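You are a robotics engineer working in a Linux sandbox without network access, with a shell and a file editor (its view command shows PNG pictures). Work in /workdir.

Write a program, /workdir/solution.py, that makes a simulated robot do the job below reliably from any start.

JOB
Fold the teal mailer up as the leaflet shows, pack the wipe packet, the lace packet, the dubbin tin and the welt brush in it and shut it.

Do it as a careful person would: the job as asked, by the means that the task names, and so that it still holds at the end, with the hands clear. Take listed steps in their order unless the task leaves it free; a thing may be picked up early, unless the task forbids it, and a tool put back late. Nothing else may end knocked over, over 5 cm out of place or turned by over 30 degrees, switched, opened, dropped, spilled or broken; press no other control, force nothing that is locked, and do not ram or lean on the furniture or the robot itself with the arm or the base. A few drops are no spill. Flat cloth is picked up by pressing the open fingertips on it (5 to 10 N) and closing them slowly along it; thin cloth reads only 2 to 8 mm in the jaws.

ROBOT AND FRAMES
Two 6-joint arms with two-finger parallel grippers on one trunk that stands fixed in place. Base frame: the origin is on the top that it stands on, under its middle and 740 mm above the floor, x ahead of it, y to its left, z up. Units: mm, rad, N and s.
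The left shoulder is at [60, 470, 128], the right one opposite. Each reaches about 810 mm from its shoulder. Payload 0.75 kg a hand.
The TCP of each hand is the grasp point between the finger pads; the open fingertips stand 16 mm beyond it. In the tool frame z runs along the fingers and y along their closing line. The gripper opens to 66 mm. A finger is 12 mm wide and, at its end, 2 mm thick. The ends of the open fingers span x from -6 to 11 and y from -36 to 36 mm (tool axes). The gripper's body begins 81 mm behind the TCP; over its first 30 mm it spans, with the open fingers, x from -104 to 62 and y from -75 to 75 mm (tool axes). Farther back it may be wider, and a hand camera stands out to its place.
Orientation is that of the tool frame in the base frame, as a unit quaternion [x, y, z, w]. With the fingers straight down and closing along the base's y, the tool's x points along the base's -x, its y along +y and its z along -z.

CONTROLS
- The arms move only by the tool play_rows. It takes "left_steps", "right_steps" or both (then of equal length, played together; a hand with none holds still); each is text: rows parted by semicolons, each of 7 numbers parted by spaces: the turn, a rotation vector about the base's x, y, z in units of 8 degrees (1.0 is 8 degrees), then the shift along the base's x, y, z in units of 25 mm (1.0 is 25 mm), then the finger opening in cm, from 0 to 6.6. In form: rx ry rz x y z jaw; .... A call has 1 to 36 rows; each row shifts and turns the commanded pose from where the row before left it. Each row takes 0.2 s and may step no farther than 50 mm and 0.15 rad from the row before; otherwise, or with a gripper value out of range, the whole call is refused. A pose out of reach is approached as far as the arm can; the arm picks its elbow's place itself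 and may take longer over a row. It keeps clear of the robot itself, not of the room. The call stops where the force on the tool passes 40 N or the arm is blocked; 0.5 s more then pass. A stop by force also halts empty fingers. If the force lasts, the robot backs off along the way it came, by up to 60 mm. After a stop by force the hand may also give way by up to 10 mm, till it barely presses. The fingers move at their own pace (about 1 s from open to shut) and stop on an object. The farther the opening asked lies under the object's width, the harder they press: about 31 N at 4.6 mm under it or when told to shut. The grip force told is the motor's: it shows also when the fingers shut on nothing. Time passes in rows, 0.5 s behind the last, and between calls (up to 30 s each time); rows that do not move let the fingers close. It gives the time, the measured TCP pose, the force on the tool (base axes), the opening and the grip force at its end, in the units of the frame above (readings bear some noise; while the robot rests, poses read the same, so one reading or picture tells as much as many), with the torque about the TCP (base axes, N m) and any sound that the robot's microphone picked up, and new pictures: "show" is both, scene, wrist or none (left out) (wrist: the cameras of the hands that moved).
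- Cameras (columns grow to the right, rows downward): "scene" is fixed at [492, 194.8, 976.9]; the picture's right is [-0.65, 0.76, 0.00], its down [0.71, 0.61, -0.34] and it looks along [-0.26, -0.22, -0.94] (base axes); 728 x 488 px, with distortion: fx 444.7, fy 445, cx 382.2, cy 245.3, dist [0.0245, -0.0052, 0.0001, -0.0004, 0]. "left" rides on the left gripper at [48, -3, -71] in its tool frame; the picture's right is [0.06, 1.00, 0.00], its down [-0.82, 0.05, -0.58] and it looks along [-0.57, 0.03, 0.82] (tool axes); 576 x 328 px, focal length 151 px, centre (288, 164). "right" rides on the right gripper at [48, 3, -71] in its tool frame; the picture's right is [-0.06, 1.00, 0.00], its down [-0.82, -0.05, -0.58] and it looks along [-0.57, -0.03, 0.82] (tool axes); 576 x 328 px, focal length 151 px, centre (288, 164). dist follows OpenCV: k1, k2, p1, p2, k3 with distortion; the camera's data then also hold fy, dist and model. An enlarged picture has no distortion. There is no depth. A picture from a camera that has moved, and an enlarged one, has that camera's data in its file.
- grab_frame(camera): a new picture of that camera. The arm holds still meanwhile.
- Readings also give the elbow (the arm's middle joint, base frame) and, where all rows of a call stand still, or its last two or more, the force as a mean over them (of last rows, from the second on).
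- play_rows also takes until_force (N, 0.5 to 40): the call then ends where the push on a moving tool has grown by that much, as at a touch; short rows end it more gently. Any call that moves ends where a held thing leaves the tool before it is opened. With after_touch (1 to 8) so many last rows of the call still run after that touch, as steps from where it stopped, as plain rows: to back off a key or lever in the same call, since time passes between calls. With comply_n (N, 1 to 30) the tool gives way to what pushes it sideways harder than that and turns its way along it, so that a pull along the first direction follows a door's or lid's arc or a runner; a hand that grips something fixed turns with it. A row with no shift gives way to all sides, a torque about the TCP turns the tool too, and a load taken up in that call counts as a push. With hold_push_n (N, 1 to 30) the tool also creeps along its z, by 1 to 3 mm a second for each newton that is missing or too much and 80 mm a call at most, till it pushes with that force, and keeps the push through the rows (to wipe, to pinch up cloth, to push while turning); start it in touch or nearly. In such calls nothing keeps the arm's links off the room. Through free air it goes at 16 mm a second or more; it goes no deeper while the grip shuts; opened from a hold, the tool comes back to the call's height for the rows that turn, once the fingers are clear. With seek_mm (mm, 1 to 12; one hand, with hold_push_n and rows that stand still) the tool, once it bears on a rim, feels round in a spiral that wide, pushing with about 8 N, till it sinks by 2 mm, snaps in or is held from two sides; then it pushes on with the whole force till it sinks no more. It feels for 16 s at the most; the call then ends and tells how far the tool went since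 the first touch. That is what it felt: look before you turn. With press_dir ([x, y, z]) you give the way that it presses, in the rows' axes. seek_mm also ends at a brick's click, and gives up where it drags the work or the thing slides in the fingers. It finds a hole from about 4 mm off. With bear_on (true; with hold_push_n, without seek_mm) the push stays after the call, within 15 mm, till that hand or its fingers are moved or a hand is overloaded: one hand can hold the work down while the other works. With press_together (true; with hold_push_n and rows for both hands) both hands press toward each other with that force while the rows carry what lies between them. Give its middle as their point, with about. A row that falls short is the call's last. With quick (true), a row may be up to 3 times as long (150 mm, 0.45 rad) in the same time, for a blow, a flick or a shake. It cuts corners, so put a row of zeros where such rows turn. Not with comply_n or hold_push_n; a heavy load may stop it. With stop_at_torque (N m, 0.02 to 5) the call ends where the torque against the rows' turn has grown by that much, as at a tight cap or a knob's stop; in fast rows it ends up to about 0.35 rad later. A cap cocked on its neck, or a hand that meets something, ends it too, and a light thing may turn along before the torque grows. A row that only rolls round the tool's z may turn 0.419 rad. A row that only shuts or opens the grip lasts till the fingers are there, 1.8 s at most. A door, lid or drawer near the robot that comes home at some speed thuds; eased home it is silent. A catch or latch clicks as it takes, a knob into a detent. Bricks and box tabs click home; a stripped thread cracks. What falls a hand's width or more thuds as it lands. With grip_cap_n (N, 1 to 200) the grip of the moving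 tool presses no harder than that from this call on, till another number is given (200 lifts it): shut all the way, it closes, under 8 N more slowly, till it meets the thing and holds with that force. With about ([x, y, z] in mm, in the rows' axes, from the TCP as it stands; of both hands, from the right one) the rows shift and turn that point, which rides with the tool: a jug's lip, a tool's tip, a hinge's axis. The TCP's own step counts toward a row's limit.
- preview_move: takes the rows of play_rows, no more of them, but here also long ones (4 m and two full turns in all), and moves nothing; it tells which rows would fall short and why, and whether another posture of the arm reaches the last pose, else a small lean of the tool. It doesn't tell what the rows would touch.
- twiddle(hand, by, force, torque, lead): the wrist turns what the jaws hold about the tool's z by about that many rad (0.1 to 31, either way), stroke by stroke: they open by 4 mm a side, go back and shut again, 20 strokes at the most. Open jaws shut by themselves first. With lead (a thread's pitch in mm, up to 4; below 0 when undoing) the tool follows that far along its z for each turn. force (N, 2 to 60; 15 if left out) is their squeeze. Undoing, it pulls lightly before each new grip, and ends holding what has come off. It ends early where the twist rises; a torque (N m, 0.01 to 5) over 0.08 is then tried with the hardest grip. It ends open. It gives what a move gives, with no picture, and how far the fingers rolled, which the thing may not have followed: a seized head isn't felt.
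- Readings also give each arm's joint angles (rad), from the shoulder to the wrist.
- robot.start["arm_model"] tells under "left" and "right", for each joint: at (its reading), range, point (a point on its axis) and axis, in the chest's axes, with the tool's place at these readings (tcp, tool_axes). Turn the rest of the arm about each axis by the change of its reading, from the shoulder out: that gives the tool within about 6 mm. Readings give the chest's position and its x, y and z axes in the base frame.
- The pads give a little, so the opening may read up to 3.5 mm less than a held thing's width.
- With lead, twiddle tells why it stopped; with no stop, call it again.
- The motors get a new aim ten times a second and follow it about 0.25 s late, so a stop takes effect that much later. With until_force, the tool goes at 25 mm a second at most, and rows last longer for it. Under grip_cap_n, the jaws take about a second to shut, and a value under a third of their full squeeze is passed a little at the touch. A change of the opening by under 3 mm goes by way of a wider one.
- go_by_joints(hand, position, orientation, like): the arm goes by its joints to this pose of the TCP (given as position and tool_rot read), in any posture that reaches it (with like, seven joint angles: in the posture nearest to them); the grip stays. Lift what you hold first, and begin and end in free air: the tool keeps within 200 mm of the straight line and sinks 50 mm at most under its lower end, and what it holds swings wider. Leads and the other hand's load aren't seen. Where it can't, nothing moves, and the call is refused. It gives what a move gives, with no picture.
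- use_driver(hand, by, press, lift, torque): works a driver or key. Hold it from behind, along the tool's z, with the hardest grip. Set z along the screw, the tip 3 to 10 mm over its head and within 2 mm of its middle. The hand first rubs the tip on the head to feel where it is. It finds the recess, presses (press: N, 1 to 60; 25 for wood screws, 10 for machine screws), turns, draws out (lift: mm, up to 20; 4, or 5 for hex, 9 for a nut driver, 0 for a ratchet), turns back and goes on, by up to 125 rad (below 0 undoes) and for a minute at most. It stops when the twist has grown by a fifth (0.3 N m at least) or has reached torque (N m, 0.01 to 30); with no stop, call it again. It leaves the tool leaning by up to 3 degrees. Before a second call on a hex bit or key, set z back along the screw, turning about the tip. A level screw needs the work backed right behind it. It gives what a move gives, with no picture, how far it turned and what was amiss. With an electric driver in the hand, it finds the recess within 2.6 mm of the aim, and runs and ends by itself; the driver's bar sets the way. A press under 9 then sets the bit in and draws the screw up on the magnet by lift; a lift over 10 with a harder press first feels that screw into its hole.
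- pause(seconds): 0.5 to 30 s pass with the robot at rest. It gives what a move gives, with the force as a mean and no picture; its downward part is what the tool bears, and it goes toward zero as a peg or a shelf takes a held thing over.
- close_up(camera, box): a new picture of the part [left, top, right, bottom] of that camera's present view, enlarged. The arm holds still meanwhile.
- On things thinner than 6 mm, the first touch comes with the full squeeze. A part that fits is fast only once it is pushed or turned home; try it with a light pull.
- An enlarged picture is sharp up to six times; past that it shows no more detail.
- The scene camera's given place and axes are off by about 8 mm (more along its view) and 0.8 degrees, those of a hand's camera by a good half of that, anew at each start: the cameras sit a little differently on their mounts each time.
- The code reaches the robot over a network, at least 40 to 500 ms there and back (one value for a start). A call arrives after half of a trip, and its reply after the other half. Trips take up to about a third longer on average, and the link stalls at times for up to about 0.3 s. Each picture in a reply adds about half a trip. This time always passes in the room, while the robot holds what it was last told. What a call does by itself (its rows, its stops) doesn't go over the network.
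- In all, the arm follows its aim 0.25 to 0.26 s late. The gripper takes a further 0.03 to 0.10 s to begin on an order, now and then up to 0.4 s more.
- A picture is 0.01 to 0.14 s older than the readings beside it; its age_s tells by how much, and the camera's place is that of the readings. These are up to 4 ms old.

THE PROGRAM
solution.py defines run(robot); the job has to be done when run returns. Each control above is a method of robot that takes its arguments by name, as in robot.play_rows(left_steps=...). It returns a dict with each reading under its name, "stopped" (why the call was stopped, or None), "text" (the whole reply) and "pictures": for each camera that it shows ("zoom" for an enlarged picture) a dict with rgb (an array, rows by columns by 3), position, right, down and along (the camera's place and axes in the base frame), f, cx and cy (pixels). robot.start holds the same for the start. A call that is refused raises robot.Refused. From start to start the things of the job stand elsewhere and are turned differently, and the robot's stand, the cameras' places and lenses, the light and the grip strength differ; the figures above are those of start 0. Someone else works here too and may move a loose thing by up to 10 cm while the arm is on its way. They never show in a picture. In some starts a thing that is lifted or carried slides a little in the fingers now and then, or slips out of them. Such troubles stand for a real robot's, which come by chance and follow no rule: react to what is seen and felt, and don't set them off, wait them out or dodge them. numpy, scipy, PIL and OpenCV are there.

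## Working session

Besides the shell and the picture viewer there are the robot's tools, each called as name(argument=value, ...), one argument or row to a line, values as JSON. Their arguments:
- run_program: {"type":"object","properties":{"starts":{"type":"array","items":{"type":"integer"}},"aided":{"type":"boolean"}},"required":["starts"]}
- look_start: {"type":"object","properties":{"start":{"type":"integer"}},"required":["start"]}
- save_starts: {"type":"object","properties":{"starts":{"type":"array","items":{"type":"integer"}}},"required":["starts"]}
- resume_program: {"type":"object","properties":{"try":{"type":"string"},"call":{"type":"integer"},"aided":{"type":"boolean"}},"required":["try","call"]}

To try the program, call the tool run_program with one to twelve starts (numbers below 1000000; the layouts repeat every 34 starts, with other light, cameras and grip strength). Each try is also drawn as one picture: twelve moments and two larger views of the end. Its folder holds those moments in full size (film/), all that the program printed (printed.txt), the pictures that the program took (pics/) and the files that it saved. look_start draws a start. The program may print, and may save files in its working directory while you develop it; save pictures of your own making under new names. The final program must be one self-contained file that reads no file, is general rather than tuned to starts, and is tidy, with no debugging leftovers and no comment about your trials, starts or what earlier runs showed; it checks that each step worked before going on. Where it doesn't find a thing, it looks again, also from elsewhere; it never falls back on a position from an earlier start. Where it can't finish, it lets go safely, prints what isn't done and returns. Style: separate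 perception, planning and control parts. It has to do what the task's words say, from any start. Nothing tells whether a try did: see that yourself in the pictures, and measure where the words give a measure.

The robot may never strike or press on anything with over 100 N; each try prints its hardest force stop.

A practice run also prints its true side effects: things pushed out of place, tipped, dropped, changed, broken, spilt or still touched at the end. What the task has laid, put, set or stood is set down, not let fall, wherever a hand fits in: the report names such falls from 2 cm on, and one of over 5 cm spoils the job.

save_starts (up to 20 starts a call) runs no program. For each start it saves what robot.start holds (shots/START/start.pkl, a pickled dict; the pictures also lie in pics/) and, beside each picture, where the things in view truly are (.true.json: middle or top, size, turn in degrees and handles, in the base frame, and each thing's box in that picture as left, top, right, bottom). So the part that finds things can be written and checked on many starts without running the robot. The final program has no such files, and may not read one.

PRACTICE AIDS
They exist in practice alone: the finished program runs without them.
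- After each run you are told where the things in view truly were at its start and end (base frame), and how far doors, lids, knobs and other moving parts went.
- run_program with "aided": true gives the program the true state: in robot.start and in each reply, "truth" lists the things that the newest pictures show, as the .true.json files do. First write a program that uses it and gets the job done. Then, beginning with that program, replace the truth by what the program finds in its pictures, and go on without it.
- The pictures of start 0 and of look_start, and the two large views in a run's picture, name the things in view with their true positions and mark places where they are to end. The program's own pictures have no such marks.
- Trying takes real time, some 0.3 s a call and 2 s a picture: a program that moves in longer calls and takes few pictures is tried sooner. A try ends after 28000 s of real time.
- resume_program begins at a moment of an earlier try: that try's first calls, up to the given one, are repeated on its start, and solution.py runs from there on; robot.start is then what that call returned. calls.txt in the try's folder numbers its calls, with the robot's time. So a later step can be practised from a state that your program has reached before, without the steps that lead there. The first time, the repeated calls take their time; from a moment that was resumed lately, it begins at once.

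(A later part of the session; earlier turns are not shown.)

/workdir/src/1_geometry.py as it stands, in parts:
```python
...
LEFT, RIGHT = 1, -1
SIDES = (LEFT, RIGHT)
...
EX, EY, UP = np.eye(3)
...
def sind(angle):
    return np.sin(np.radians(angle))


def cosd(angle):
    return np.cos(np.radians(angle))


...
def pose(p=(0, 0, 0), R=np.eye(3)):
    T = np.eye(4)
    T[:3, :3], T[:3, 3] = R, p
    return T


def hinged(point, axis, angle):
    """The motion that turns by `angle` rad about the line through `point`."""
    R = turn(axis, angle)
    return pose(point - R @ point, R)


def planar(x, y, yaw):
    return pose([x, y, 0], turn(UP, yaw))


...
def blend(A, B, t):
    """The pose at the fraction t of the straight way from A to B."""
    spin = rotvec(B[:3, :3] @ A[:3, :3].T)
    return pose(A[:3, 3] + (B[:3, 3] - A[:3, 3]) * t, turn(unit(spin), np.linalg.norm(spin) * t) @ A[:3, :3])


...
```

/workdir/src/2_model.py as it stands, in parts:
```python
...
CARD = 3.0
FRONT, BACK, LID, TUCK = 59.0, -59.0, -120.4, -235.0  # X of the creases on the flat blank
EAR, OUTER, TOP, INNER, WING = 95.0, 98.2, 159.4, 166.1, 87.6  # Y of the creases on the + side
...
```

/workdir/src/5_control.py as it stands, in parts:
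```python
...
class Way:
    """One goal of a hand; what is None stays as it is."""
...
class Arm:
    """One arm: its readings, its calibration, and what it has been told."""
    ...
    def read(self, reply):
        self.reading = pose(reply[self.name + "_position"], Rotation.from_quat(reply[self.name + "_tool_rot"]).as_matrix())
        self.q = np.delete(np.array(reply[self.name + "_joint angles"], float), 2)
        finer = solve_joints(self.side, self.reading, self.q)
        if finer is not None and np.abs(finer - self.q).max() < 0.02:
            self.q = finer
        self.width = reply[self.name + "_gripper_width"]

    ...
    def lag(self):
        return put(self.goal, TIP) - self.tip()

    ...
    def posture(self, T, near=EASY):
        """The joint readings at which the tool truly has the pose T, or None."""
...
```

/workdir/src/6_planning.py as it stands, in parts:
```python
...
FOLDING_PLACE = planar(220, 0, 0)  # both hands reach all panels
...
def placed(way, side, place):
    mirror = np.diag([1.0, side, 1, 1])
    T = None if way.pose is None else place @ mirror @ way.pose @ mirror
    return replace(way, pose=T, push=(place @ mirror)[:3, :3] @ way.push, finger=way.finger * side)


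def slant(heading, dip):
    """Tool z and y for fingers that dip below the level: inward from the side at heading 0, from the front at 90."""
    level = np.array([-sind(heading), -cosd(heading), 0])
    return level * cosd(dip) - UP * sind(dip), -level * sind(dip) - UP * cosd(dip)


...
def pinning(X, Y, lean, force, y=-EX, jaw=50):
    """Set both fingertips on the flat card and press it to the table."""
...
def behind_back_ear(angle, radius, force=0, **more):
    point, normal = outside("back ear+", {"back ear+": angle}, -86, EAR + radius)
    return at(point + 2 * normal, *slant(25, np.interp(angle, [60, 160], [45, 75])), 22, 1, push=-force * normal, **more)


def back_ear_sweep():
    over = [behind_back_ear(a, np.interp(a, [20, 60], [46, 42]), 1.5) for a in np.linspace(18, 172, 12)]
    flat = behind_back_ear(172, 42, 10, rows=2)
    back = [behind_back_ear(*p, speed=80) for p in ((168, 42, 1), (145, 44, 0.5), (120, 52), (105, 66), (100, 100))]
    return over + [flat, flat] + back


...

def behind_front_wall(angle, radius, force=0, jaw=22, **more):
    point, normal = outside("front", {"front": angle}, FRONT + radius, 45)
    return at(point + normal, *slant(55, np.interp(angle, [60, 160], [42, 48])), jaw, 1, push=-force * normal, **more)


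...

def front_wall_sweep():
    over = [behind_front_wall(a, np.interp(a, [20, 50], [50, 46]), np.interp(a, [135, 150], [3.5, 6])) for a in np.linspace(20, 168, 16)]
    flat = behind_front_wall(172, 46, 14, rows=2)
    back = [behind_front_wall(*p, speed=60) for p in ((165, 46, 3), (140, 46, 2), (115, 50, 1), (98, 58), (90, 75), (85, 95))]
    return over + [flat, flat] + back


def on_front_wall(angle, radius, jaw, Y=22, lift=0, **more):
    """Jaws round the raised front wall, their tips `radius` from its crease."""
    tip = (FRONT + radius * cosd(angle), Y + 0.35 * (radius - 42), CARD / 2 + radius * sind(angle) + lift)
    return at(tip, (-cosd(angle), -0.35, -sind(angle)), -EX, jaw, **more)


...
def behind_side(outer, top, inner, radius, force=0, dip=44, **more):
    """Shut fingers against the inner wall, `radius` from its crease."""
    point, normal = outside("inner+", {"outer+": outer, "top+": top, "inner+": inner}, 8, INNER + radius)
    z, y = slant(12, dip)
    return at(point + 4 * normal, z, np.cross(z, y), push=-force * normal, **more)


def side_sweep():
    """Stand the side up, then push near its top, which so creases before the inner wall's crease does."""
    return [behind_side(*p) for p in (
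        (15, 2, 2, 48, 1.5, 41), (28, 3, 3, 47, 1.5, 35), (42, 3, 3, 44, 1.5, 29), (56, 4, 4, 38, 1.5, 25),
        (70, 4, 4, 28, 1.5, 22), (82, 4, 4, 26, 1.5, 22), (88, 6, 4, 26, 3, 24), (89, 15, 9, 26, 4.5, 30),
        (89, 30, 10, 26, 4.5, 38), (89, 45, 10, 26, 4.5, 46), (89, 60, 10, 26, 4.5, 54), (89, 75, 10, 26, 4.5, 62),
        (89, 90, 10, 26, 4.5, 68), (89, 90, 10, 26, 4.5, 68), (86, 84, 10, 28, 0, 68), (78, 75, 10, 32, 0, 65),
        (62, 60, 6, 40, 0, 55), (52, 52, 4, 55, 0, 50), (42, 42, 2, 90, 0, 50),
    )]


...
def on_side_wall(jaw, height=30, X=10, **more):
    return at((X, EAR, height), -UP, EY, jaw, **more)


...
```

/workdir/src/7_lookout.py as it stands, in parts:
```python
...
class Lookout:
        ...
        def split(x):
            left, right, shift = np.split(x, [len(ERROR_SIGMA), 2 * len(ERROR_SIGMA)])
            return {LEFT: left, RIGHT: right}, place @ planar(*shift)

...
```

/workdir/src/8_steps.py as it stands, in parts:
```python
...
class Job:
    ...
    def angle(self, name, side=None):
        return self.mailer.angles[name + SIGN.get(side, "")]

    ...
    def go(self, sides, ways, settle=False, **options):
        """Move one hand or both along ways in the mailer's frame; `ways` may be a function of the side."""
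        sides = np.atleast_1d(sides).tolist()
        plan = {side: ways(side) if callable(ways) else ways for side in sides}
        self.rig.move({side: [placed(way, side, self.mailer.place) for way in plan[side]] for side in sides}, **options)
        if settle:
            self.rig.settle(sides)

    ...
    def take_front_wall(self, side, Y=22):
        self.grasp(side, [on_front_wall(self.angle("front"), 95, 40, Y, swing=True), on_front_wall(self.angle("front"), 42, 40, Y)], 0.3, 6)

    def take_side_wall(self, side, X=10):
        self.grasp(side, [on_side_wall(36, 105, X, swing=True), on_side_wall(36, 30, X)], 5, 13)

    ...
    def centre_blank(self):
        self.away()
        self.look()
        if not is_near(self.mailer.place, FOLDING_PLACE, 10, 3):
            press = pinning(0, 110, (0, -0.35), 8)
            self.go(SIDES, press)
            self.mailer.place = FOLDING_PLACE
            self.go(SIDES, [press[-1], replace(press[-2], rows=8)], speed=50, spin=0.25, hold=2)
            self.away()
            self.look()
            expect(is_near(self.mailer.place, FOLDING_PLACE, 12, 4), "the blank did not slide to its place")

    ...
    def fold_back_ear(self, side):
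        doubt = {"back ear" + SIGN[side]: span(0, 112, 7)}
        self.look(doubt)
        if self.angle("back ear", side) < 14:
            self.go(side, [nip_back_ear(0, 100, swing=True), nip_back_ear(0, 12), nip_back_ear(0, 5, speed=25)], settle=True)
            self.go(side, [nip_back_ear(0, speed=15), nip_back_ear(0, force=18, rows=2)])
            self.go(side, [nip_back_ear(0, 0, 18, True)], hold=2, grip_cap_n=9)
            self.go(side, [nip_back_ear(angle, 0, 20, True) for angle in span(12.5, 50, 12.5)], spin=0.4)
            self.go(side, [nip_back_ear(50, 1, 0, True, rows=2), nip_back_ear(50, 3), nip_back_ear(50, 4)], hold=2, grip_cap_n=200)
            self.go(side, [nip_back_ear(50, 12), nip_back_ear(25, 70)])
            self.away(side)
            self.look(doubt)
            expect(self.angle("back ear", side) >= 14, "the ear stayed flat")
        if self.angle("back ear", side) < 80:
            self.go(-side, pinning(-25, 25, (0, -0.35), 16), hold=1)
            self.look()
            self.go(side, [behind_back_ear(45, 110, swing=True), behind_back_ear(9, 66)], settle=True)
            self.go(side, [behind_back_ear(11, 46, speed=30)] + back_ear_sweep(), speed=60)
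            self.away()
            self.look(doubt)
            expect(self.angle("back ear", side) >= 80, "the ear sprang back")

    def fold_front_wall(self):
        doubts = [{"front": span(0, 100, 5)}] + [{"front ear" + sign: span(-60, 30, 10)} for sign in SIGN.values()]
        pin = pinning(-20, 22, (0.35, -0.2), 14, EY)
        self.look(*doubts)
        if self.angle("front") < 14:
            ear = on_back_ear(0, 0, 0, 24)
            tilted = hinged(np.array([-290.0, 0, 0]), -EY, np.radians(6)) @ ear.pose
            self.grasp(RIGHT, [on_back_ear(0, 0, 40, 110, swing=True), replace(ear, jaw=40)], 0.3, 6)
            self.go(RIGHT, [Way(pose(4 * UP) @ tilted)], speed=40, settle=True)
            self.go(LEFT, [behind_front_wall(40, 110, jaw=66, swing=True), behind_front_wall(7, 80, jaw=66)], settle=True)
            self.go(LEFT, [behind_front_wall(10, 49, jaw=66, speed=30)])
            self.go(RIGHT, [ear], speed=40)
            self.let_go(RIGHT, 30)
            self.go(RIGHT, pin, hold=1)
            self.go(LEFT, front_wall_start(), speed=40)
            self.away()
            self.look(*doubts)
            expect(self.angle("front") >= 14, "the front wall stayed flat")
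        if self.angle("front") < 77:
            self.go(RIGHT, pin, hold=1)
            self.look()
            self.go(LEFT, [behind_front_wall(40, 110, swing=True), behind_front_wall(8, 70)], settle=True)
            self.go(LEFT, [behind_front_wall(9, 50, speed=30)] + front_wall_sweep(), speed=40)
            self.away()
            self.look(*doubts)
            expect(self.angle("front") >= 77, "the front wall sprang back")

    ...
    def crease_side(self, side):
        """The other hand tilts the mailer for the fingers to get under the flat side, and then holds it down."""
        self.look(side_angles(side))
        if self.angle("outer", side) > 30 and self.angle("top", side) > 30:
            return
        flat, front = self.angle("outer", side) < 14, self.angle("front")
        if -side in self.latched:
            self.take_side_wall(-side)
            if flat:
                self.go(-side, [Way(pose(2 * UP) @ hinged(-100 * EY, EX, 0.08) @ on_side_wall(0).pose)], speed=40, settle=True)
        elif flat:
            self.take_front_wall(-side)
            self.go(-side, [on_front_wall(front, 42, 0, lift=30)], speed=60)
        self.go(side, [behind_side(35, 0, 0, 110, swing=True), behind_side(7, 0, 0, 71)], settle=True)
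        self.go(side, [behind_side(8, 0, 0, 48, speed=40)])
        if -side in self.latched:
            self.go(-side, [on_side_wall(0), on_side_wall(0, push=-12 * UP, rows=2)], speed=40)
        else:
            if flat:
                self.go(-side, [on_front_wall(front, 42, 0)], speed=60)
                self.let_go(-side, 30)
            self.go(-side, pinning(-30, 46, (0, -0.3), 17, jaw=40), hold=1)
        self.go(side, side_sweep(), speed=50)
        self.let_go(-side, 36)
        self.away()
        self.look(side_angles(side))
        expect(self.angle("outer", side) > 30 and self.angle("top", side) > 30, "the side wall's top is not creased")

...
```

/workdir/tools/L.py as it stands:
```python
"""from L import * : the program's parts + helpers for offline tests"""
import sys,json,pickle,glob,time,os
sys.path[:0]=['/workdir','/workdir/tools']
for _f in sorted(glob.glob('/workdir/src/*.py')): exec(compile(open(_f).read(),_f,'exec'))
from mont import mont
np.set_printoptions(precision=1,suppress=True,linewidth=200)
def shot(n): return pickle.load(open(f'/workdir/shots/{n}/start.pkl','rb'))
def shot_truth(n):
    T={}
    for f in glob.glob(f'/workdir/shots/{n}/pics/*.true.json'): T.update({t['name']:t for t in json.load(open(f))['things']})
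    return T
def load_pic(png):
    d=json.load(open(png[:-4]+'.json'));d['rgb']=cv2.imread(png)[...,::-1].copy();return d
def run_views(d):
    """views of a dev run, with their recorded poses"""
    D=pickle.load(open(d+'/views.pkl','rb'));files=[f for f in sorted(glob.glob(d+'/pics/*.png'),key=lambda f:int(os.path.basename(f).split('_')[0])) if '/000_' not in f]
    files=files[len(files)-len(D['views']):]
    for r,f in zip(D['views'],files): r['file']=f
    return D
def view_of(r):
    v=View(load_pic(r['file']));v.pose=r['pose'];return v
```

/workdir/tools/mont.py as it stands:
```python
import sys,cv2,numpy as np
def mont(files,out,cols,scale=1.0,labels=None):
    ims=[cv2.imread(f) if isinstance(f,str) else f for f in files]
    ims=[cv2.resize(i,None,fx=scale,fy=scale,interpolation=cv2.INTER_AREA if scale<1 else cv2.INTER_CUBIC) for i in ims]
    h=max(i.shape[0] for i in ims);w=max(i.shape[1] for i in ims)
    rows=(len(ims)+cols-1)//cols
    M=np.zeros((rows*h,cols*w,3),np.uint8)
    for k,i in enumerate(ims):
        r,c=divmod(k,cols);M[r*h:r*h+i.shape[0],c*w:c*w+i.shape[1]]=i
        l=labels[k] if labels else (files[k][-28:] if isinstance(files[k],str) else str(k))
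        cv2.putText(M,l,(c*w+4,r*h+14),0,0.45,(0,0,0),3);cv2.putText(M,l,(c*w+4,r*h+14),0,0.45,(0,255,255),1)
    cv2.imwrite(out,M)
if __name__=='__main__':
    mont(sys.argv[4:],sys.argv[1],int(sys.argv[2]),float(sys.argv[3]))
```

```bash
cd /workdir/tools; cat > t9.py <<'E'
from L import *
S=shot(0);arms={s:Arm(s,S) for s in SIDES}
np.set_printoptions(precision=2)
def test(y,lean,k,Y0=110):
    worst=[];bad=[]
    for x,yy,yaw in product((150,260,375),(-60,20,115),(-30,0,30)):
        P=planar(x,yy,np.radians(yaw))
        for s in SIDES:
            W=pinning(0,Y0-s*yy*k,lean,8,y)
            Ts=[placed(W[0],s,P).pose]+[blend(placed(W[-1],s,P).pose,placed(W[-1],s,FOLDING_PLACE).pose,t) for t in np.linspace(0,1,5)]+[placed(W[0],s,FOLDING_PLACE).pose]
            qs=[arms[s].posture(T) for T in Ts]
            if any(q is None for q in qs): bad.append((x,yy,yaw,s));continue
            worst+=qs
    worst=np.array(worst);print(y,lean,k,'q4',worst[:,4].min().round(2),'q5',worst[:,5].min().round(2),worst[:,5].max().round(2),bad)
for k in (0,.5):
  for y,lean in ((EY,(0,0)),(EY,(.15,0)),(EY,(.3,0)),(EX,(0,-.2)),(EX,(0,-.35)),(EX+EY,(.15,-.15)),(EX+EY,(.22,-.22))): test(y,lean,k)
E
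python3 t9.py
```

```text
[0. 1. 0.] (0, 0) 0 q4 0.8 q5 0.09 2.02 [(375, 115, 30, -1)]
[0. 1. 0.] (0.15, 0) 0 q4 0.68 q5 0.1 2.18 [(375, 115, 30, -1)]
[0. 1. 0.] (0.3, 0) 0 q4 0.53 q5 0.12 2.35 []
[1. 0. 0.] (0, -0.2) 0 q4 0.58 q5 -1.69 0.59 [(375, 115, 30, -1)]
[1. 0. 0.] (0, -0.35) 0 q4 0.39 q5 -1.83 0.85 [(375, 115, 30, -1)]
[1. 1. 0.] (0.15, -0.15) 0 q4 0.58 q5 -0.89 1.56 []
[1. 1. 0.] (0.22, -0.22) 0 q4 0.45 q5 -1.01 1.75 []
[0. 1. 0.] (0, 0) 0.5 q4 0.84 q5 0.21 2.08 [(375, 115, 30, -1)]
[0. 1. 0.] (0.15, 0) 0.5 q4 0.72 q5 0.24 2.2 []
[0. 1. 0.] (0.3, 0) 0.5 q4 0.58 q5 0.28 2.29 []
[1. 0. 0.] (0, -0.2) 0.5 q4 0.61 q5 -1.56 0.66 [(375, 115, 30, -1)]
[1. 0. 0.] (0, -0.35) 0.5 q4 0.43 q5 -1.72 0.83 []
[1. 1. 0.] (0.15, -0.15) 0.5 q4 0.59 q5 -0.73 1.53 []
[1. 1. 0.] (0.22, -0.22) 0.5 q4 0.46 q5 -0.84 1.65 []
```

```bash
cd /workdir; python3 - <<'E'
def sub(p,a,b):
    s=open(p).read();assert s.count(a)==1,(a,s.count(a));open(p,'w').write(s.replace(a,b))
P='src/6_planning.py';S='src/8_steps.py'
sub(P,"np.interp(angle, [60, 160], [45, 75])), 22, 1,","np.interp(angle, [60, 160], [45, 75])), 38, 1,")
sub(P,'''def back_ear_sweep():
    over = [behind_back_ear(a, np.interp(a, [20, 60], [46, 42]), 1.5) for a in np.linspace(18, 172, 12)]
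''','''def back_ear_sweep(rest):
    """The approach to an ear that stands at the angle `rest`, and the way on: under its edge, over to flat, and back."""
    under = max(9, rest - 14)
    approach = [behind_back_ear(under + 36, 110, swing=True), behind_back_ear(under, 66)]
    over = [behind_back_ear(under + 2, 46, speed=30)]
    over += [behind_back_ear(a, np.interp(a, [20, 60], [46, 42]), 1.5) for a in np.linspace(under + 9, 172, 12)]
''')
sub(P,'''(100, 100))]
    return over + [flat, flat] + back''','''(100, 100))]
    return approach, over + [flat, flat] + back''')
sub(P,"def behind_front_wall(angle, radius, force=0, jaw=22, **more):","def behind_front_wall(angle, radius, force=0, jaw=38, **more):")
sub(P,'''def front_wall_sweep():
    over = [behind_front_wall(a, np.interp(a, [20, 50], [50, 46]), np.interp(a, [135, 150], [3.5, 6])) for a in np.linspace(20, 168, 16)]
    flat = behind_front_wall(172, 46, 14, rows=2)
    back = [behind_front_wall(*p, speed=60) for p in ((165, 46, 3), (140, 46, 2), (115, 50, 1), (98, 58), (90, 75), (85, 95))]
    return over + [flat, flat] + back
''','''def front_wall_sweep(rest):
    """The approach to the wall that stands at the angle `rest`, the way over to nearly flat, and the way back."""
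    under = max(8, rest - 14)
    approach = [behind_front_wall(under + 32, 110, swing=True), behind_front_wall(under, 70)]
    over = [behind_front_wall(under + 1, 50, speed=30)]
    for a in np.linspace(under + 12, 168, 16):
        over.append(behind_front_wall(a, np.interp(a, [20, 50], [50, 46]), np.interp(a, [135, 150], [3.5, 6])))
    back = [behind_front_wall(*p, speed=60) for p in ((165, 46, 3), (140, 46, 2), (115, 50, 1), (98, 58), (90, 75), (85, 95))]
    return approach, over, back
''')
sub(P,'''def on_front_wall(angle, radius, jaw, Y=22, lift=0, **more):
    """Jaws round the raised front wall, their tips `radius` from its crease."""
    tip = (FRONT + radius * cosd(angle), Y + 0.35 * (radius - 42), CARD / 2 + radius * sind(angle) + lift)
''','''def on_front_wall(angle, radius, jaw, Y=22, **more):
    """Jaws round the raised front wall, their tips `radius` from its crease."""
    tip = (FRONT + radius * cosd(angle), Y + 0.35 * (radius - 42), CARD / 2 + radius * sind(angle))
''')
sub(P,'''def slant(heading, dip):''','''def tipped(way, pivot, axis, angle):
    """The way that tips the held mailer by `angle` degrees about a line on the table."""
    return Way(pose(3 * UP) @ hinged(pivot, axis, np.radians(angle)) @ way.pose)


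def slant(heading, dip):''')
sub(P,"(15, 2, 2, 48, 1.5, 41), (28, 3, 3, 47, 1.5, 35)","(15, 2, 2, 45, 1.5, 41), (28, 3, 3, 45, 1.5, 35)")
sub(S,"press = pinning(0, 110, (0, -0.35), 8)","press = pinning(0, 110, (0.25, 0), 8, EY)")
sub(S,'''            self.go(side, [behind_back_ear(45, 110, swing=True), behind_back_ear(9, 66)], settle=True)
            self.go(side, [behind_back_ear(11, 46, speed=30)] + back_ear_sweep(), speed=60)
''','''            approach, sweep = back_ear_sweep(self.angle("back ear", side))
            self.go(side, approach, settle=True)
            self.go(side, sweep, speed=60)
''')
sub(S,'''            tilted = hinged(np.array([-290.0, 0, 0]), -EY, np.radians(6)) @ ear.pose
''','')
sub(S,"[Way(pose(4 * UP) @ tilted)]","[tipped(ear, -290 * EX, -EY, 6.5)]")
sub(S,'''            self.go(LEFT, [behind_front_wall(40, 110, swing=True), behind_front_wall(8, 70)], settle=True)
            self.go(LEFT, [behind_front_wall(9, 50, speed=30)] + front_wall_sweep(), speed=40)
''','''            approach, over, back = front_wall_sweep(self.angle("front"))
            self.go(LEFT, approach, settle=True)
            self.go(LEFT, over, speed=40)
            for force in (12, 17, 22):
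                self.go(LEFT, [behind_front_wall(172, 46, force, rows=2)], hold=2)
                if self.rig.arm[LEFT].lag()[2] > -8:
                    break
            self.go(LEFT, back)
''')
s=open(S).read();a=s.index("        flat, front = self.angle(\"outer\", side) < 14");b=s.index("        self.go(side, side_sweep(), speed=50)")
s=s[:a]+'''        if -side in self.latched:
            self.take_side_wall(-side)
            holding, line = on_side_wall(0), (-OUTER * EY, EX, 7.5)
        else:
            self.take_front_wall(-side)
            holding, line = on_front_wall(self.angle("front"), 42, 0), (-290 * EX, -EY, 8.5)
        if self.angle("outer", side) < 20:
            self.go(-side, [tipped(holding, *line)], speed=50, settle=True)
        self.go(side, [behind_side(35, 0, 0, 110, swing=True), behind_side(7.5, 0, 0, 71)], settle=True)
        self.go(side, [behind_side(8.5, 0, 0, 45, speed=40)])
        self.go(-side, [holding, replace(holding, push=-14 * UP, rows=2)], speed=40)
'''+s[b:]
open(S,'w').write(s)
E
grep -n "def crease_side" -A26 src/8_steps.py; cd tools; ONLY="(2,3,5,8,10)" python3 dry.py 0
```

```text
190:    def crease_side(self, side):
191-        """The other hand tilts the mailer for the fingers to get under the flat side, and then holds it down."""
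192-        self.look(side_angles(side))
193-        if self.angle("outer", side) > 30 and self.angle("top", side) > 30:
194-            return
195-        if -side in self.latched:
196-            self.take_side_wall(-side)
197-            holding, line = on_side_wall(0), (-OUTER * EY, EX, 7.5)
198-        else:
199-            self.take_front_wall(-side)
200-            holding, line = on_front_wall(self.angle("front"), 42, 0), (-290 * EX, -EY, 8.5)
201-        if self.angle("outer", side) < 20:
202-            self.go(-side, [tipped(holding, *line)], speed=50, settle=True)
203-        self.go(side, [behind_side(35, 0, 0, 110, swing=True), behind_side(7.5, 0, 0, 71)], settle=True)
204-        self.go(side, [behind_side(8.5, 0, 0, 45, speed=40)])
205-        self.go(-side, [holding, replace(holding, push=-14 * UP, rows=2)], speed=40)
206-        self.go(side, side_sweep(), speed=50)
207-        self.let_go(-side, 36)
208-        self.away()
209-        self.look(side_angles(side))
210-        expect(self.angle("outer", side) > 30 and self.angle("top", side) > 30, "the side wall's top is not creased")
211-
212-    def raise_back_wall(self):
213-        """Ends with the right hand holding the wall up by its ear."""
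214-        self.look({"back": span(0, 90, 3)})
215-        if not is_near(self.mailer.place, RAISING_PLACE, 12, 6):
216-            self.take_front_wall(RIGHT)
2 slide the blank between the hands
   away:53 swing l+r jump
3 fold the left back ear
   fold_back_ear:130 l low 28
   fold_back_ear:131 l low 28
   fold_back_ear:140 l low 32
   fold_back_ear:141 l gap 12 low 31
5 fold the front wall
   fold_front_wall:167 l low 30
   fold_front_wall:168 l low 28
8 crease the left side
   crease_side:203 l low 34
   crease_side:204 l low 33
10 crease the right side
   crease_side:203 r low 34
   crease_side:204 r low 33
```

```bash
cd /workdir; cat > tools/sub.py <<'E'
def sub(p,a,b):
    s=open(p).read();assert s.count(a)==1,(a,s.count(a));open(p,'w').write(s.replace(a,b))
def between(p,a,b,new):
    s=open(p).read();assert s.count(a)==1,(a,s.count(a));i=s.index(a);j=s.index(b,i);open(p,'w').write(s[:i]+new+s[j:])
G,M,V,T,C,P,K,S=['/workdir/src/'+n+'.py' for n in '1_geometry 2_model 3_perception 4_things 5_control 6_planning 7_lookout 8_steps'.split()]
H='/workdir/dev/hooks.py'
E
cd tools; python3 - <<'E'
from sub import *
sub(S,"(-OUTER * EY, EX, 7.5)","(OUTER * EY, -EX, 7.5)")
sub(S,"pinning(-25, 25, (0, -0.35), 16)","pinning(-25, 42, (0, -0.35), 16)")
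E
ONLY="(3,10)" python3 dry.py 0; cd ..; ./mk
```

```text
3 fold the left back ear
   fold_back_ear:127 swing l jump
   fold_back_ear:130 l low 28
   fold_back_ear:131 l low 28
   fold_back_ear:137 swing r jump
   fold_back_ear:140 l low 32
   fold_back_ear:141 l gap 24 low 31
10 crease the right side
   crease_side:203 r low 34
   crease_side:204 r low 33
```

run_program(
  starts=[23,0,6,2,3,8],
  aided=true,
)

```text
start 23: the program ran to its end; ended at 845 s after 424 calls; force stops 1, the hardest at 45 N; side effects: none; picture: runs/060_start23/film.png
truly, at the start (base frame, mm): teal mailer middle [228.0, 7.0, 2.0], turned 88.0 degrees; wipe packet middle [173.0, 325.0, 9.0], turned 32.0 degrees; teal mailer inside top [224.0, 7.0, 3.0], turned 88.0 degrees; lace packet middle [69.0, 249.0, 9.0], turned -11.0 degrees; dubbin tin middle [171.0, -372.0, 9.0], turned -29.0 degrees; welt brush middle [247.0, -301.0, 10.0], turned 85.0 degrees; teal mailer left front ear middle [313.0, -117.0, 2.0], turned to -0.0 degrees (shut 90.0, open 0.0); teal mailer right front ear middle [320.0, 125.0, 2.0], turned to -0.0 degrees (shut 90.0, open 0.0); teal mailer left inner wall middle [222.0, -190.0, 2.0], turned to 0.0 degrees (shut 90.0, open 0.0); teal mailer front wall middle [317.0, 4.0, 2.0], turned to 0.0 degrees (shut 90.0, open 0.0); teal mailer left wall top middle [223.0, -156.0, 2.0], turned to 0.0 degrees (shut 90.0, open 0.0); teal mailer left outer wall middle [224.0, -122.0, 2.0], turned to -0.0 degrees (shut 90.0, open 0.0); teal mailer right outer wall middle [232.0, 135.0, 2.0], turned to -0.0 degrees (shut 90.0, open 0.0); teal mailer right wall top middle [233.0, 169.0, 2.0], turned to 0.0 degrees (shut 90.0, open 0.0);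 teal mailer right inner wall middle [234.0, 203.0, 2.0], turned to 0.0 degrees (shut 90.0, open 0.0); teal mailer right back ear middle [143.0, 130.0, 2.0], turned to 0.0 degrees (shut 90.0, open 0.0)
truly, at the end (base frame, mm): teal mailer middle [257.0, -23.0, 2.0], turned 72.0 degrees; wipe packet middle [173.0, 325.0, 9.0], turned 32.0 degrees; teal mailer inside top [253.0, -21.0, 3.0], turned 72.0 degrees; lace packet middle [63.0, 281.0, 9.0], turned 0.0 degrees; dubbin tin middle [171.0, -372.0, 9.0], turned -29.0 degrees; welt brush middle [281.0, -320.0, 10.0], turned 180.0 degrees; teal mailer right inner wall middle [292.0, 88.0, 75.0], turned to 40.3 degrees (shut 90.0, open 0.0); teal mailer right wall top middle [299.0, 109.0, 51.0], turned to 48.0 degrees (shut 90.0, open 0.0); teal mailer left inner wall middle [198.0, -210.0, 2.0], turned to 0.2 degrees (shut 90.0, open 0.0); teal mailer left wall top middle [208.0, -178.0, 2.0], turned to 0.3 degrees (shut 90.0, open 0.0); teal mailer left front ear middle [261.0, -125.0, 33.0], turned to 86.6 degrees (shut 90.0, open 0.0); teal mailer right outer wall middle [293.0, 90.0, 25.0], turned to 48.7 degrees (shut 90.0, open 0.0); teal mailer right lid wing middle [151.0, 126.0, 84.0], turned to 0.3 degrees (shut 90.0, open 0.0); teal mailer left outer wall middle [218.0, -146.0, 2.0], turned to 0.1 degrees (shut 90.0, open 0.0); teal mailer right back ear middle [226.0, 87.0, 41.0], turned to 88.6 degrees (shut 90.0, open 0.0); teal mailer left back ear middle [169.0, -94.0, 41.0], turned to 89.7 degrees (shut 90.0, open 0.0)
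truly, parts that move: teal mailer left front ear turns from 90 (shut) to 0 (open) degrees: -0 at the start, -73.2 to 140.4 on the way, 86.6 at the end; teal mailer right front ear turns from 90 (shut) to 0 (open) degrees: -0 at the start, -73.2 to 132.4 on the way, 90.4 at the end; teal mailer left inner wall turns from 90 (shut) to 0 (open) degrees: 0 at the start, 0 to 0.3 on the way, 0.2 at the end; teal mailer front wall turns from 90 (shut) to 0 (open) degrees: 0 at the start, 0 to 160.3 on the way, 85.6 at the end; teal mailer left wall top turns from 90 (shut) to 0 (open) degrees: 0 at the start, 0 to 0.5 on the way, 0.3 at the end; teal mailer left outer wall turns from 90 (shut) to 0 (open) degrees: -0 at the start, -0 to 2.9 on the way, 0.1 at the end; teal mailer right outer wall turns from 90 (shut) to 0 (open) degrees: -0 at the start, -0 to 88.4 on the way, 48.7 at the end; teal mailer right wall top turns from 90 (shut) to 0 (open) degrees: 0 at the start, -0.1 to 83.3 on the way, 48 at the end

start 0: the program ran to its end; ended at 154 s after 92 calls; force stops 0; side effects: none; picture: runs/060_start0/film.png
truly, at the start (base frame, mm): teal mailer middle [184.0, -3.0, 2.0], turned 117.0 degrees; wipe packet middle [172.0, 371.0, 9.0], turned -140.0 degrees; teal mailer inside top [180.0, -5.0, 3.0], turned 117.0 degrees; lace packet middle [269.0, 247.0, 9.0], turned -138.0 degrees; dubbin tin middle [244.0, -330.0, 9.0], turned -134.0 degrees; welt brush middle [137.0, -298.0, 10.0], turned -66.0 degrees; teal mailer front wall middle [263.0, 38.0, 2.0], turned to 0.0 degrees (shut 90.0, open 0.0); teal mailer right front ear middle [207.0, 145.0, 2.0], turned to -0.0 degrees (shut 90.0, open 0.0); teal mailer left front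 ear middle [318.0, -71.0, 2.0], turned to -0.0 degrees (shut 90.0, open 0.0); teal mailer left wall top middle [258.0, -148.0, 2.0], turned to 0.0 degrees (shut 90.0, open 0.0); teal mailer left inner wall middle [273.0, -178.0, 2.0], turned to 0.0 degrees (shut 90.0, open 0.0); teal mailer left outer wall middle [243.0, -118.0, 2.0], turned to -0.0 degrees (shut 90.0, open 0.0); teal mailer right outer wall middle [125.0, 112.0, 2.0], turned to -0.0 degrees (shut 90.0, open 0.0); teal mailer left back ear middle [161.0, -151.0, 2.0], turned to 0.0 degrees (shut 90.0, open 0.0); teal mailer right inner wall middle [94.0, 171.0, 2.0], turned to 0.0 degrees (shut 90.0, open 0.0); teal mailer back wall middle [104.0, -44.0, 2.0], turned to -0.0 degrees (shut 90.0, open 0.0)
truly, at the end (base frame, mm): teal mailer middle [216.0, 2.0, 2.0], turned 95.0 degrees; wipe packet middle [172.0, 371.0, 9.0], turned -140.0 degrees; teal mailer inside top [212.0, 2.0, 3.0], turned 95.0 degrees; lace packet middle [296.0, 323.0, 9.0], turned -179.0 degrees; dubbin tin middle [244.0, -330.0, 9.0], turned -134.0 degrees; welt brush middle [137.0, -298.0, 10.0], turned -66.0 degrees; teal mailer left inner wall middle [235.0, -193.0, 2.0], turned to 0.0 degrees (shut 90.0, open 0.0); teal mailer right inner wall middle [198.0, 198.0, 2.0], turned to -0.0 degrees (shut 90.0, open 0.0); teal mailer left wall top middle [232.0, -160.0, 2.0], turned to 0.2 degrees (shut 90.0, open 0.0); teal mailer right wall top middle [201.0, 164.0, 2.0], turned to 0.5 degrees (shut 90.0, open 0.0); teal mailer left outer wall middle [228.0, -126.0, 2.0], turned to -0.0 degrees (shut 90.0, open 0.0); teal mailer right outer wall middle [204.0, 131.0, 2.0], turned to 0.0 degrees (shut 90.0, open 0.0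); teal mailer left front ear middle [315.0, -110.0, 2.0], turned to 0.1 degrees (shut 90.0, open 0.0); teal mailer right front ear middle [293.0, 131.0, 2.0], turned to 0.0 degrees (shut 90.0, open 0.0); teal mailer left back ear middle [140.0, -127.0, 2.0], turned to 0.1 degrees (shut 90.0, open 0.0); teal mailer right back ear middle [117.0, 115.0, 2.0], turned to 0.0 degrees (shut 90.0, open 0.0)
truly, parts that move: teal mailer front wall turns from 90 (shut) to 0 (open) degrees: 0 at the start, 0 to 0 on the way, 0 at the end; teal mailer right front ear turns from 90 (shut) to 0 (open) degrees: -0 at the start, -0 to -0 on the way, 0 at the end; teal mailer left front ear turns from 90 (shut) to 0 (open) degrees: -0 at the start, -0 to 0.1 on the way, 0.1 at the end; teal mailer left wall top turns from 90 (shut) to 0 (open) degrees: 0 at the start, 0 to 0.2 on the way, 0.2 at the end; teal mailer left inner wall turns from 90 (shut) to 0 (open) degrees: 0 at the start, 0 to 0 on the way, 0 at the end; teal mailer left outer wall turns from 90 (shut) to 0 (open) degrees: -0 at the start, -0 to -0 on the way, -0 at the end; teal mailer right outer wall turns from 90 (shut) to 0 (open) degrees: -0 at the start, -0 to -0 on the way, 0 at the end; teal mailer left back ear turns from 90 (shut) to 0 (open) degrees: 0 at the start, 0 to 0.1 on the way, 0.1 at the end

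start 6: the program ran to its end; ended at 140 s after 102 calls; force stops 0; side effects: none; picture: runs/060_start6/film.png
truly, at the start (base frame, mm): teal mailer middle [288.0, -25.0, 2.0], turned 63.0 degrees; wipe packet middle [99.0, 292.0, 9.0], turned -105.0 degrees; teal mailer inside top [285.0, -23.0, 3.0], turned 63.0 degrees; lace packet middle [228.0, 354.0, 9.0], turned 157.0 degrees; dubbin tin middle [73.0, -241.0, 9.0], turned 135.0 degrees; welt brush middle [225.0, -353.0, 10.0], turned 163.0 degrees; teal mailer right outer wall middle [347.0, 90.0, 2.0], turned to -0.0 degrees (shut 90.0, open 0.0); teal mailer right wall top middle [363.0, 120.0, 2.0], turned to 0.0 degrees (shut 90.0, open 0.0); teal mailer right inner wall middle [378.0, 150.0, 2.0], turned to 0.0 degrees (shut 90.0, open 0.0); teal mailer right back ear middle [265.0, 123.0, 2.0], turned to 0.0 degrees (shut 90.0, open 0.0); teal mailer right front ear middle [422.0, 43.0, 2.0], turned to -0.0 degrees (shut 90.0, open 0.0); teal mailer back wall middle [209.0, 16.0, 2.0], turned to -0.0 degrees (shut 90.0, open 0.0); teal mailer right lid wing middle [180.0, 154.0, 2.0], turned to 0.0 degrees (shut 90.0, open 0.0); teal mailer left front ear middle [312.0, -173.0, 2.0], turned to -0.0 degrees (shut 90.0, open 0.0); teal mailer front wall middle [368.0, -66.0, 2.0], turned to 0.0 degrees (shut 90.0, open 0.0); teal mailer left outer wall middle [229.0, -140.0, 2.0], turned to -0.0 degrees (shut 90.0, open 0.0)
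truly, at the end (base frame, mm): teal mailer middle [238.0, -7.0, 2.0], turned 81.0 degrees; wipe packet middle [99.0, 292.0, 9.0], turned -105.0 degrees; teal mailer inside top [234.0, -6.0, 3.0], turned 81.0 degrees; lace packet middle [228.0, 354.0, 9.0], turned 157.0 degrees; dubbin tin middle [72.0, -282.0, 9.0], turned 135.0 degrees; welt brush middle [225.0, -353.0, 10.0], turned 163.0 degrees; teal mailer right inner wall middle [271.0, 186.0, 2.0], turned to -0.0 degrees (shut 90.0, open 0.0); teal mailer left inner wall middle [206.0, -201.0, 2.0], turned to -0.0 degrees (shut 90.0, open 0.0); teal mailer right wall top middle [265.0, 154.0, 2.0], turned to 0.6 degrees (shut 90.0, open 0.0); teal mailer left wall top middle [211.0, -168.0, 2.0], turned to 0.4 degrees (shut 90.0, open 0.0); teal mailer right outer wall middle [259.0, 120.0, 2.0], turned to -0.0 degrees (shut 90.0, open 0.0); teal mailer left outer wall middle [217.0, -134.0, 2.0], turned to -0.0 degrees (shut 90.0, open 0.0); teal mailer right front ear middle [345.0, 98.0, 2.0], turned to 0.0 degrees (shut 90.0, open 0.0); teal mailer left front ear middle [305.0, -141.0, 2.0], turned to 0.0 degrees (shut 90.0, open 0.0); teal mailer right back ear middle [171.0, 127.0, 2.0], turned to 0.2 degrees (shut 90.0, open 0.0); teal mailer left back ear middle [131.0, -112.0, 2.0], turned to 0.0 degrees (shut 90.0, open 0.0)
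truly, parts that move: teal mailer right outer wall turns from 90 (shut) to 0 (open) degrees: -0 at the start, -0 to 0.1 on the way, -0 at the end; teal mailer right wall top turns from 90 (shut) to 0 (open) degrees: 0 at the start, 0 to 0.6 on the way, 0.6 at the end; teal mailer right inner wall turns from 90 (shut) to 0 (open) degrees: 0 at the start, 0 to 0 on the way, -0 at the end; teal mailer right back ear turns from 90 (shut) to 0 (open) degrees: 0 at the start, 0 to 0.2 on the way, 0.2 at the end; teal mailer right front ear turns from 90 (shut) to 0 (open) degrees: -0 at the start, -0 to -0 on the way, 0 at the end; teal mailer back wall turns from 90 (shut) to 0 (open) degrees: -0 at the start, -0 to -0 on the way, 0 at the end; teal mailer right lid wing turns from 90 (shut) to 0 (open) degrees: 0 at the start, 0 to 0.1 on the way, 0.1 at the end; teal mailer left front ear turns from 90 (shut) to 0 (open) degrees: -0 at the start, -0 to -0 on the way, 0 at the end

start 2: the program ran to its end; ended at 493 s after 312 calls; force stops 0; side effects: none; picture: runs/060_start2/film.png
truly, at the start (base frame, mm): teal mailer middle [213.0, 105.0, 2.0], turned 89.0 degrees; wipe packet middle [5.0, 303.0, 9.0], turned -147.0 degrees; teal mailer inside top [209.0, 105.0, 3.0], turned 89.0 degrees; lace packet middle [230.0, 488.0, 9.0], turned 103.0 degrees; dubbin tin middle [295.0, -185.0, 9.0], turned 44.0 degrees; welt brush middle [23.0, -152.0, 10.0], turned -140.0 degrees; teal mailer right inner wall middle [217.0, 301.0, 2.0], turned to 0.0 degrees (shut 90.0, open 0.0); teal mailer right wall top middle [216.0, 268.0, 2.0], turned to 0.0 degrees (shut 90.0, open 0.0); teal mailer right front ear middle [303.0, 225.0, 2.0],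 turned to -0.0 degrees (shut 90.0, open 0.0); teal mailer right outer wall middle [215.0, 234.0, 2.0], turned to -0.0 degrees (shut 90.0, open 0.0); teal mailer right back ear middle [127.0, 228.0, 2.0], turned to 0.0 degrees (shut 90.0, open 0.0); teal mailer front wall middle [302.0, 104.0, 2.0], turned to 0.0 degrees (shut 90.0, open 0.0); teal mailer right lid wing middle [37.0, 218.0, 2.0], turned to 0.0 degrees (shut 90.0, open 0.0)
truly, at the end (base frame, mm): teal mailer middle [222.0, -2.0, 2.0], turned 94.0 degrees; wipe packet middle [5.0, 303.0, 9.0], turned -147.0 degrees; teal mailer inside top [218.0, -3.0, 3.0], turned 94.0 degrees; lace packet middle [230.0, 488.0, 9.0], turned 103.0 degrees; dubbin tin middle [303.0, -343.0, 9.0], turned 74.0 degrees; welt brush middle [23.0, -261.0, 10.0], turned -1.0 degrees; teal mailer right inner wall middle [211.0, 137.0, 82.0], turned to 1.5 degrees (shut 90.0, open 0.0); teal mailer right wall top middle [211.0, 138.0, 49.0], turned to 45.3 degrees (shut 90.0, open 0.0); teal mailer left inner wall middle [237.0, -198.0, 3.0], turned to 0.3 degrees (shut 90.0, open 0.0); teal mailer left wall top middle [234.0, -165.0, 2.0], turned to 0.5 degrees (shut 90.0, open 0.0); teal mailer right outer wall middle [212.0, 117.0, 24.0], turned to 45.6 degrees (shut 90.0, open 0.0); teal mailer right front ear middle [250.0, 95.0, 33.0], turned to 90.1 degrees (shut 90.0, open 0.0); teal mailer left front ear middle [265.0, -94.0, 33.0], turned to 90.5 degrees (shut 90.0, open 0.0); teal mailer left outer wall middle [231.0, -131.0, 2.0], turned to 0.3 degrees (shut 90.0, open 0.0); teal mailer right back ear middle [126.0, 86.0, 28.0], turned to 88.2 degrees (shut 90.0, open 0.0); teal mailer left back ear middle [141.0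, -104.0, 28.0], turned to 89.1 degrees (shut 90.0, open 0.0)
truly, parts that move: teal mailer right inner wall turns from 90 (shut) to 0 (open) degrees: 0 at the start, 0 to 5.3 on the way, 1.5 at the end; teal mailer right wall top turns from 90 (shut) to 0 (open) degrees: 0 at the start, 0 to 64.2 on the way, 45.3 at the end; teal mailer right front ear turns from 90 (shut) to 0 (open) degrees: -0 at the start, -76.8 to 129.8 on the way, 90.1 at the end; teal mailer right outer wall turns from 90 (shut) to 0 (open) degrees: -0 at the start, -0 to 69.5 on the way, 45.6 at the end; teal mailer right back ear turns from 90 (shut) to 0 (open) degrees: 0 at the start, 0 to 88.9 on the way, 88.2 at the end; teal mailer front wall turns from 90 (shut) to 0 (open) degrees: 0 at the start, 0 to 161 on the way, 83.9 at the end; teal mailer right lid wing turns from 90 (shut) to 0 (open) degrees: 0 at the start, 0 to 0.4 on the way, 0.4 at the end; teal mailer back wall turns from 90 (shut) to 0 (open) degrees: -0 at the start, -0.3 to 4.5 on the way, -0.1 at the end

start 3: the program ran to its end; ended at 743 s after 446 calls; force stops 0; side effects: none; picture: runs/060_start3/film.png
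truly, at the start (base frame, mm): teal mailer middle [362.0, 10.0, 2.0], turned 106.0 degrees; wipe packet middle [382.0, 429.0, 9.0], turned 127.0 degrees; teal mailer inside top [358.0, 9.0, 3.0], turned 106.0 degrees; lace packet middle [366.0, 320.0, 9.0], turned 166.0 degrees; dubbin tin middle [418.0, -331.0, 9.0], turned 132.0 degrees; welt brush middle [201.0, -234.0, 10.0], turned -21.0 degrees; teal mailer right inner wall middle [307.0, 198.0, 2.0], turned to 0.0 degrees (shut 90.0, open 0.0); teal mailer right wall top middle [316.0, 166.0, 2.0], turned to 0.0 degrees (shut 90.0, open 0.0); teal mailer right front ear middle [413.0, 151.0, 2.0], turned to -0.0 degrees (shut 90.0, open 0.0); teal mailer right outer wall middle [326.0, 134.0, 2.0], turned to -0.0 degrees (shut 90.0, open 0.0); teal mailer right back ear middle [244.0, 101.0, 2.0], turned to 0.0 degrees (shut 90.0, open 0.0); teal mailer left back ear middle [311.0, -131.0, 2.0], turned to 0.0 degrees (shut 90.0, open 0.0); teal mailer left lid wing middle [222.0, -145.0, 2.0], turned to 0.0 degrees (shut 90.0, open 0.0); teal mailer back wall middle [276.0, -15.0, 2.0], turned to -0.0 degrees (shut 90.0, open 0.0); teal mailer lid middle [192.0, -40.0, 2.0], turned to -0.0 degrees (shut 90.0, open 0.0); teal mailer front wall middle [448.0, 35.0, 2.0], turned to 0.0 degrees (shut 90.0, open 0.0)
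truly, at the end (base frame, mm): teal mailer middle [219.0, 12.0, 2.0], turned 97.0 degrees; wipe packet middle [382.0, 429.0, 9.0], turned 127.0 degrees; teal mailer inside top [215.0, 11.0, 3.0], turned 97.0 degrees; lace packet middle [366.0, 320.0, 9.0], turned 166.0 degrees; dubbin tin middle [418.0, -331.0, 9.0], turned 132.0 degrees; welt brush middle [140.0, -280.0, 10.0], turned -45.0 degrees; teal mailer right lid wing middle [123.0, 110.0, 118.0], turned to 0.4 degrees (shut 90.0, open 0.0); teal mailer left lid wing middle [151.0, -108.0, 118.0], turned to -1.4 degrees (shut 90.0, open 0.0); teal mailer left inner wall middle [244.0, -183.0, 3.0], turned to 0.2 degrees (shut 90.0, open 0.0); teal mailer right wall top middle [206.0, 106.0, 63.0], turned to 80.7 degrees (shut 90.0, open 0.0); teal mailer left wall top middle [240.0, -150.0, 2.0], turned to 0.4 degrees (shut 90.0, open 0.0); teal mailer right outer wall middle [206.0, 109.0, 32.0], turned to 89.6 degrees (shut 90.0, open 0.0); teal mailer left front ear middle [264.0, -78.0, 31.0], turned to 90.2 degrees (shut 90.0, open 0.0); teal mailer right front ear middle [239.0, 110.0, 31.0], turned to 89.5 degrees (shut 90.0, open 0.0); teal mailer left outer wall middle [236.0, -116.0, 2.0], turned to 0.6 degrees (shut 90.0, open 0.0); teal mailer right inner wall middle [207.0, 102.0, 34.0], turned to 98.6 degrees (shut 90.0, open 0.0)
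truly, parts that move: teal mailer right inner wall turns from 90 (shut) to 0 (open) degrees: 0 at the start, 0 to 111.3 on the way, 98.6 at the end; teal mailer right wall top turns from 90 (shut) to 0 (open) degrees: 0 at the start, 0 to 98.1 on the way, 80.7 at the end; teal mailer right front ear turns from 90 (shut) to 0 (open) degrees: -0 at the start, -78.9 to 131.8 on the way, 89.5 at the end; teal mailer right outer wall turns from 90 (shut) to 0 (open) degrees: -0 at the start, -0 to 90 on the way, 89.6 at the end; teal mailer right back ear turns from 90 (shut) to 0 (open) degrees: 0 at the start, 0 to 89.9 on the way, 89.8 at the end; teal mailer left back ear turns from 90 (shut) to 0 (open) degrees: 0 at the start, 0 to 107 on the way, 88.1 at the end; teal mailer left lid wing turns from 90 (shut) to 0 (open) degrees: 0 at the start, -3.5 to 1.6 on the way, -1.4 at the end; teal mailer back wall turns from 90 (shut) to 0 (open) degrees: -0 at the start, -0.3 to 92.3 on the way, 91.3 at the end

start 8: the program ran to its end; ended at 531 s after 331 calls; force stops 0; side effects: none; picture: runs/060_start8/film.png
truly, at the start (base frame, mm): teal mailer middle [214.0, -49.0, 2.0], turned 68.0 degrees; wipe packet middle [59.0, 326.0, 9.0], turned 19.0 degrees; teal mailer inside top [211.0, -48.0, 3.0], turned 68.0 degrees; lace packet middle [202.0, 250.0, 9.0], turned 145.0 degrees; dubbin tin middle [236.0, -498.0, 9.0], turned -13.0 degrees; welt brush middle [239.0, -285.0, 10.0], turned -176.0 degrees; teal mailer right front ear middle [342.0, 29.0, 2.0], turned to -0.0 degrees (shut 90.0, open 0.0); teal mailer right wall top middle [276.0, 101.0, 2.0], turned to 0.0 degrees (shut 90.0, open 0.0); teal mailer right outer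 wall middle [263.0, 70.0, 2.0], turned to -0.0 degrees (shut 90.0, open 0.0); teal mailer right inner wall middle [289.0, 132.0, 2.0], turned to 0.0 degrees (shut 90.0, open 0.0); teal mailer front wall middle [297.0, -83.0, 2.0], turned to 0.0 degrees (shut 90.0, open 0.0); teal mailer left front ear middle [250.0, -195.0, 2.0], turned to -0.0 degrees (shut 90.0, open 0.0); teal mailer right back ear middle [179.0, 96.0, 2.0], turned to 0.0 degrees (shut 90.0, open 0.0); teal mailer back wall middle [131.0, -15.0, 2.0], turned to -0.0 degrees (shut 90.0, open 0.0); teal mailer left wall top middle [152.0, -200.0, 2.0], turned to 0.0 degrees (shut 90.0, open 0.0); teal mailer left outer wall middle [165.0, -169.0, 2.0], turned to -0.0 degrees (shut 90.0, open 0.0)
truly, at the end (base frame, mm): teal mailer middle [214.0, -20.0, 2.0], turned 96.0 degrees; wipe packet middle [59.0, 326.0, 9.0], turned 19.0 degrees; teal mailer inside top [210.0, -20.0, 3.0], turned 96.0 degrees; lace packet middle [199.0, 325.0, 9.0], turned -180.0 degrees; dubbin tin middle [236.0, -498.0, 9.0], turned -13.0 degrees; welt brush middle [187.0, -318.0, 10.0], turned -180.0 degrees; teal mailer right inner wall middle [200.0, 120.0, 82.0], turned to 1.5 degrees (shut 90.0, open 0.0); teal mailer right wall top middle [200.0, 121.0, 49.0], turned to 45.0 degrees (shut 90.0, open 0.0); teal mailer left inner wall middle [234.0, -215.0, 3.0], turned to 0.2 degrees (shut 90.0, open 0.0); teal mailer left wall top middle [231.0, -182.0, 2.0], turned to 0.3 degrees (shut 90.0, open 0.0); teal mailer right outer wall middle [202.0, 99.0, 23.0], turned to 45.5 degrees (shut 90.0, open 0.0); teal mailer left front ear middle [260.0, -110.0, 34.0], turned to 90.0 degrees (shut 90.0, open 0.0); teal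 mailer right front ear middle [241.0, 78.0, 34.0], turned to 90.3 degrees (shut 90.0, open 0.0); teal mailer left outer wall middle [227.0, -148.0, 2.0], turned to 0.6 degrees (shut 90.0, open 0.0); teal mailer left back ear middle [136.0, -124.0, 28.0], turned to 88.4 degrees (shut 90.0, open 0.0); teal mailer right back ear middle [117.0, 66.0, 28.0], turned to 88.5 degrees (shut 90.0, open 0.0)
truly, parts that move: teal mailer right front ear turns from 90 (shut) to 0 (open) degrees: -0 at the start, -76.3 to 132.6 on the way, 90.3 at the end; teal mailer right wall top turns from 90 (shut) to 0 (open) degrees: 0 at the start, 0 to 56.2 on the way, 45 at the end; teal mailer right outer wall turns from 90 (shut) to 0 (open) degrees: -0 at the start, -0 to 65.9 on the way, 45.5 at the end; teal mailer right inner wall turns from 90 (shut) to 0 (open) degrees: 0 at the start, 0 to 5.7 on the way, 1.5 at the end; teal mailer front wall turns from 90 (shut) to 0 (open) degrees: 0 at the start, 0 to 160.9 on the way, 83 at the end; teal mailer left front ear turns from 90 (shut) to 0 (open) degrees: -0 at the start, -76.3 to 139.9 on the way, 90 at the end; teal mailer right back ear turns from 90 (shut) to 0 (open) degrees: 0 at the start, 0 to 89.3 on the way, 88.5 at the end; teal mailer back wall turns from 90 (shut) to 0 (open) degrees: -0 at the start, -0.4 to 3.7 on the way, -0.1 at the end
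```

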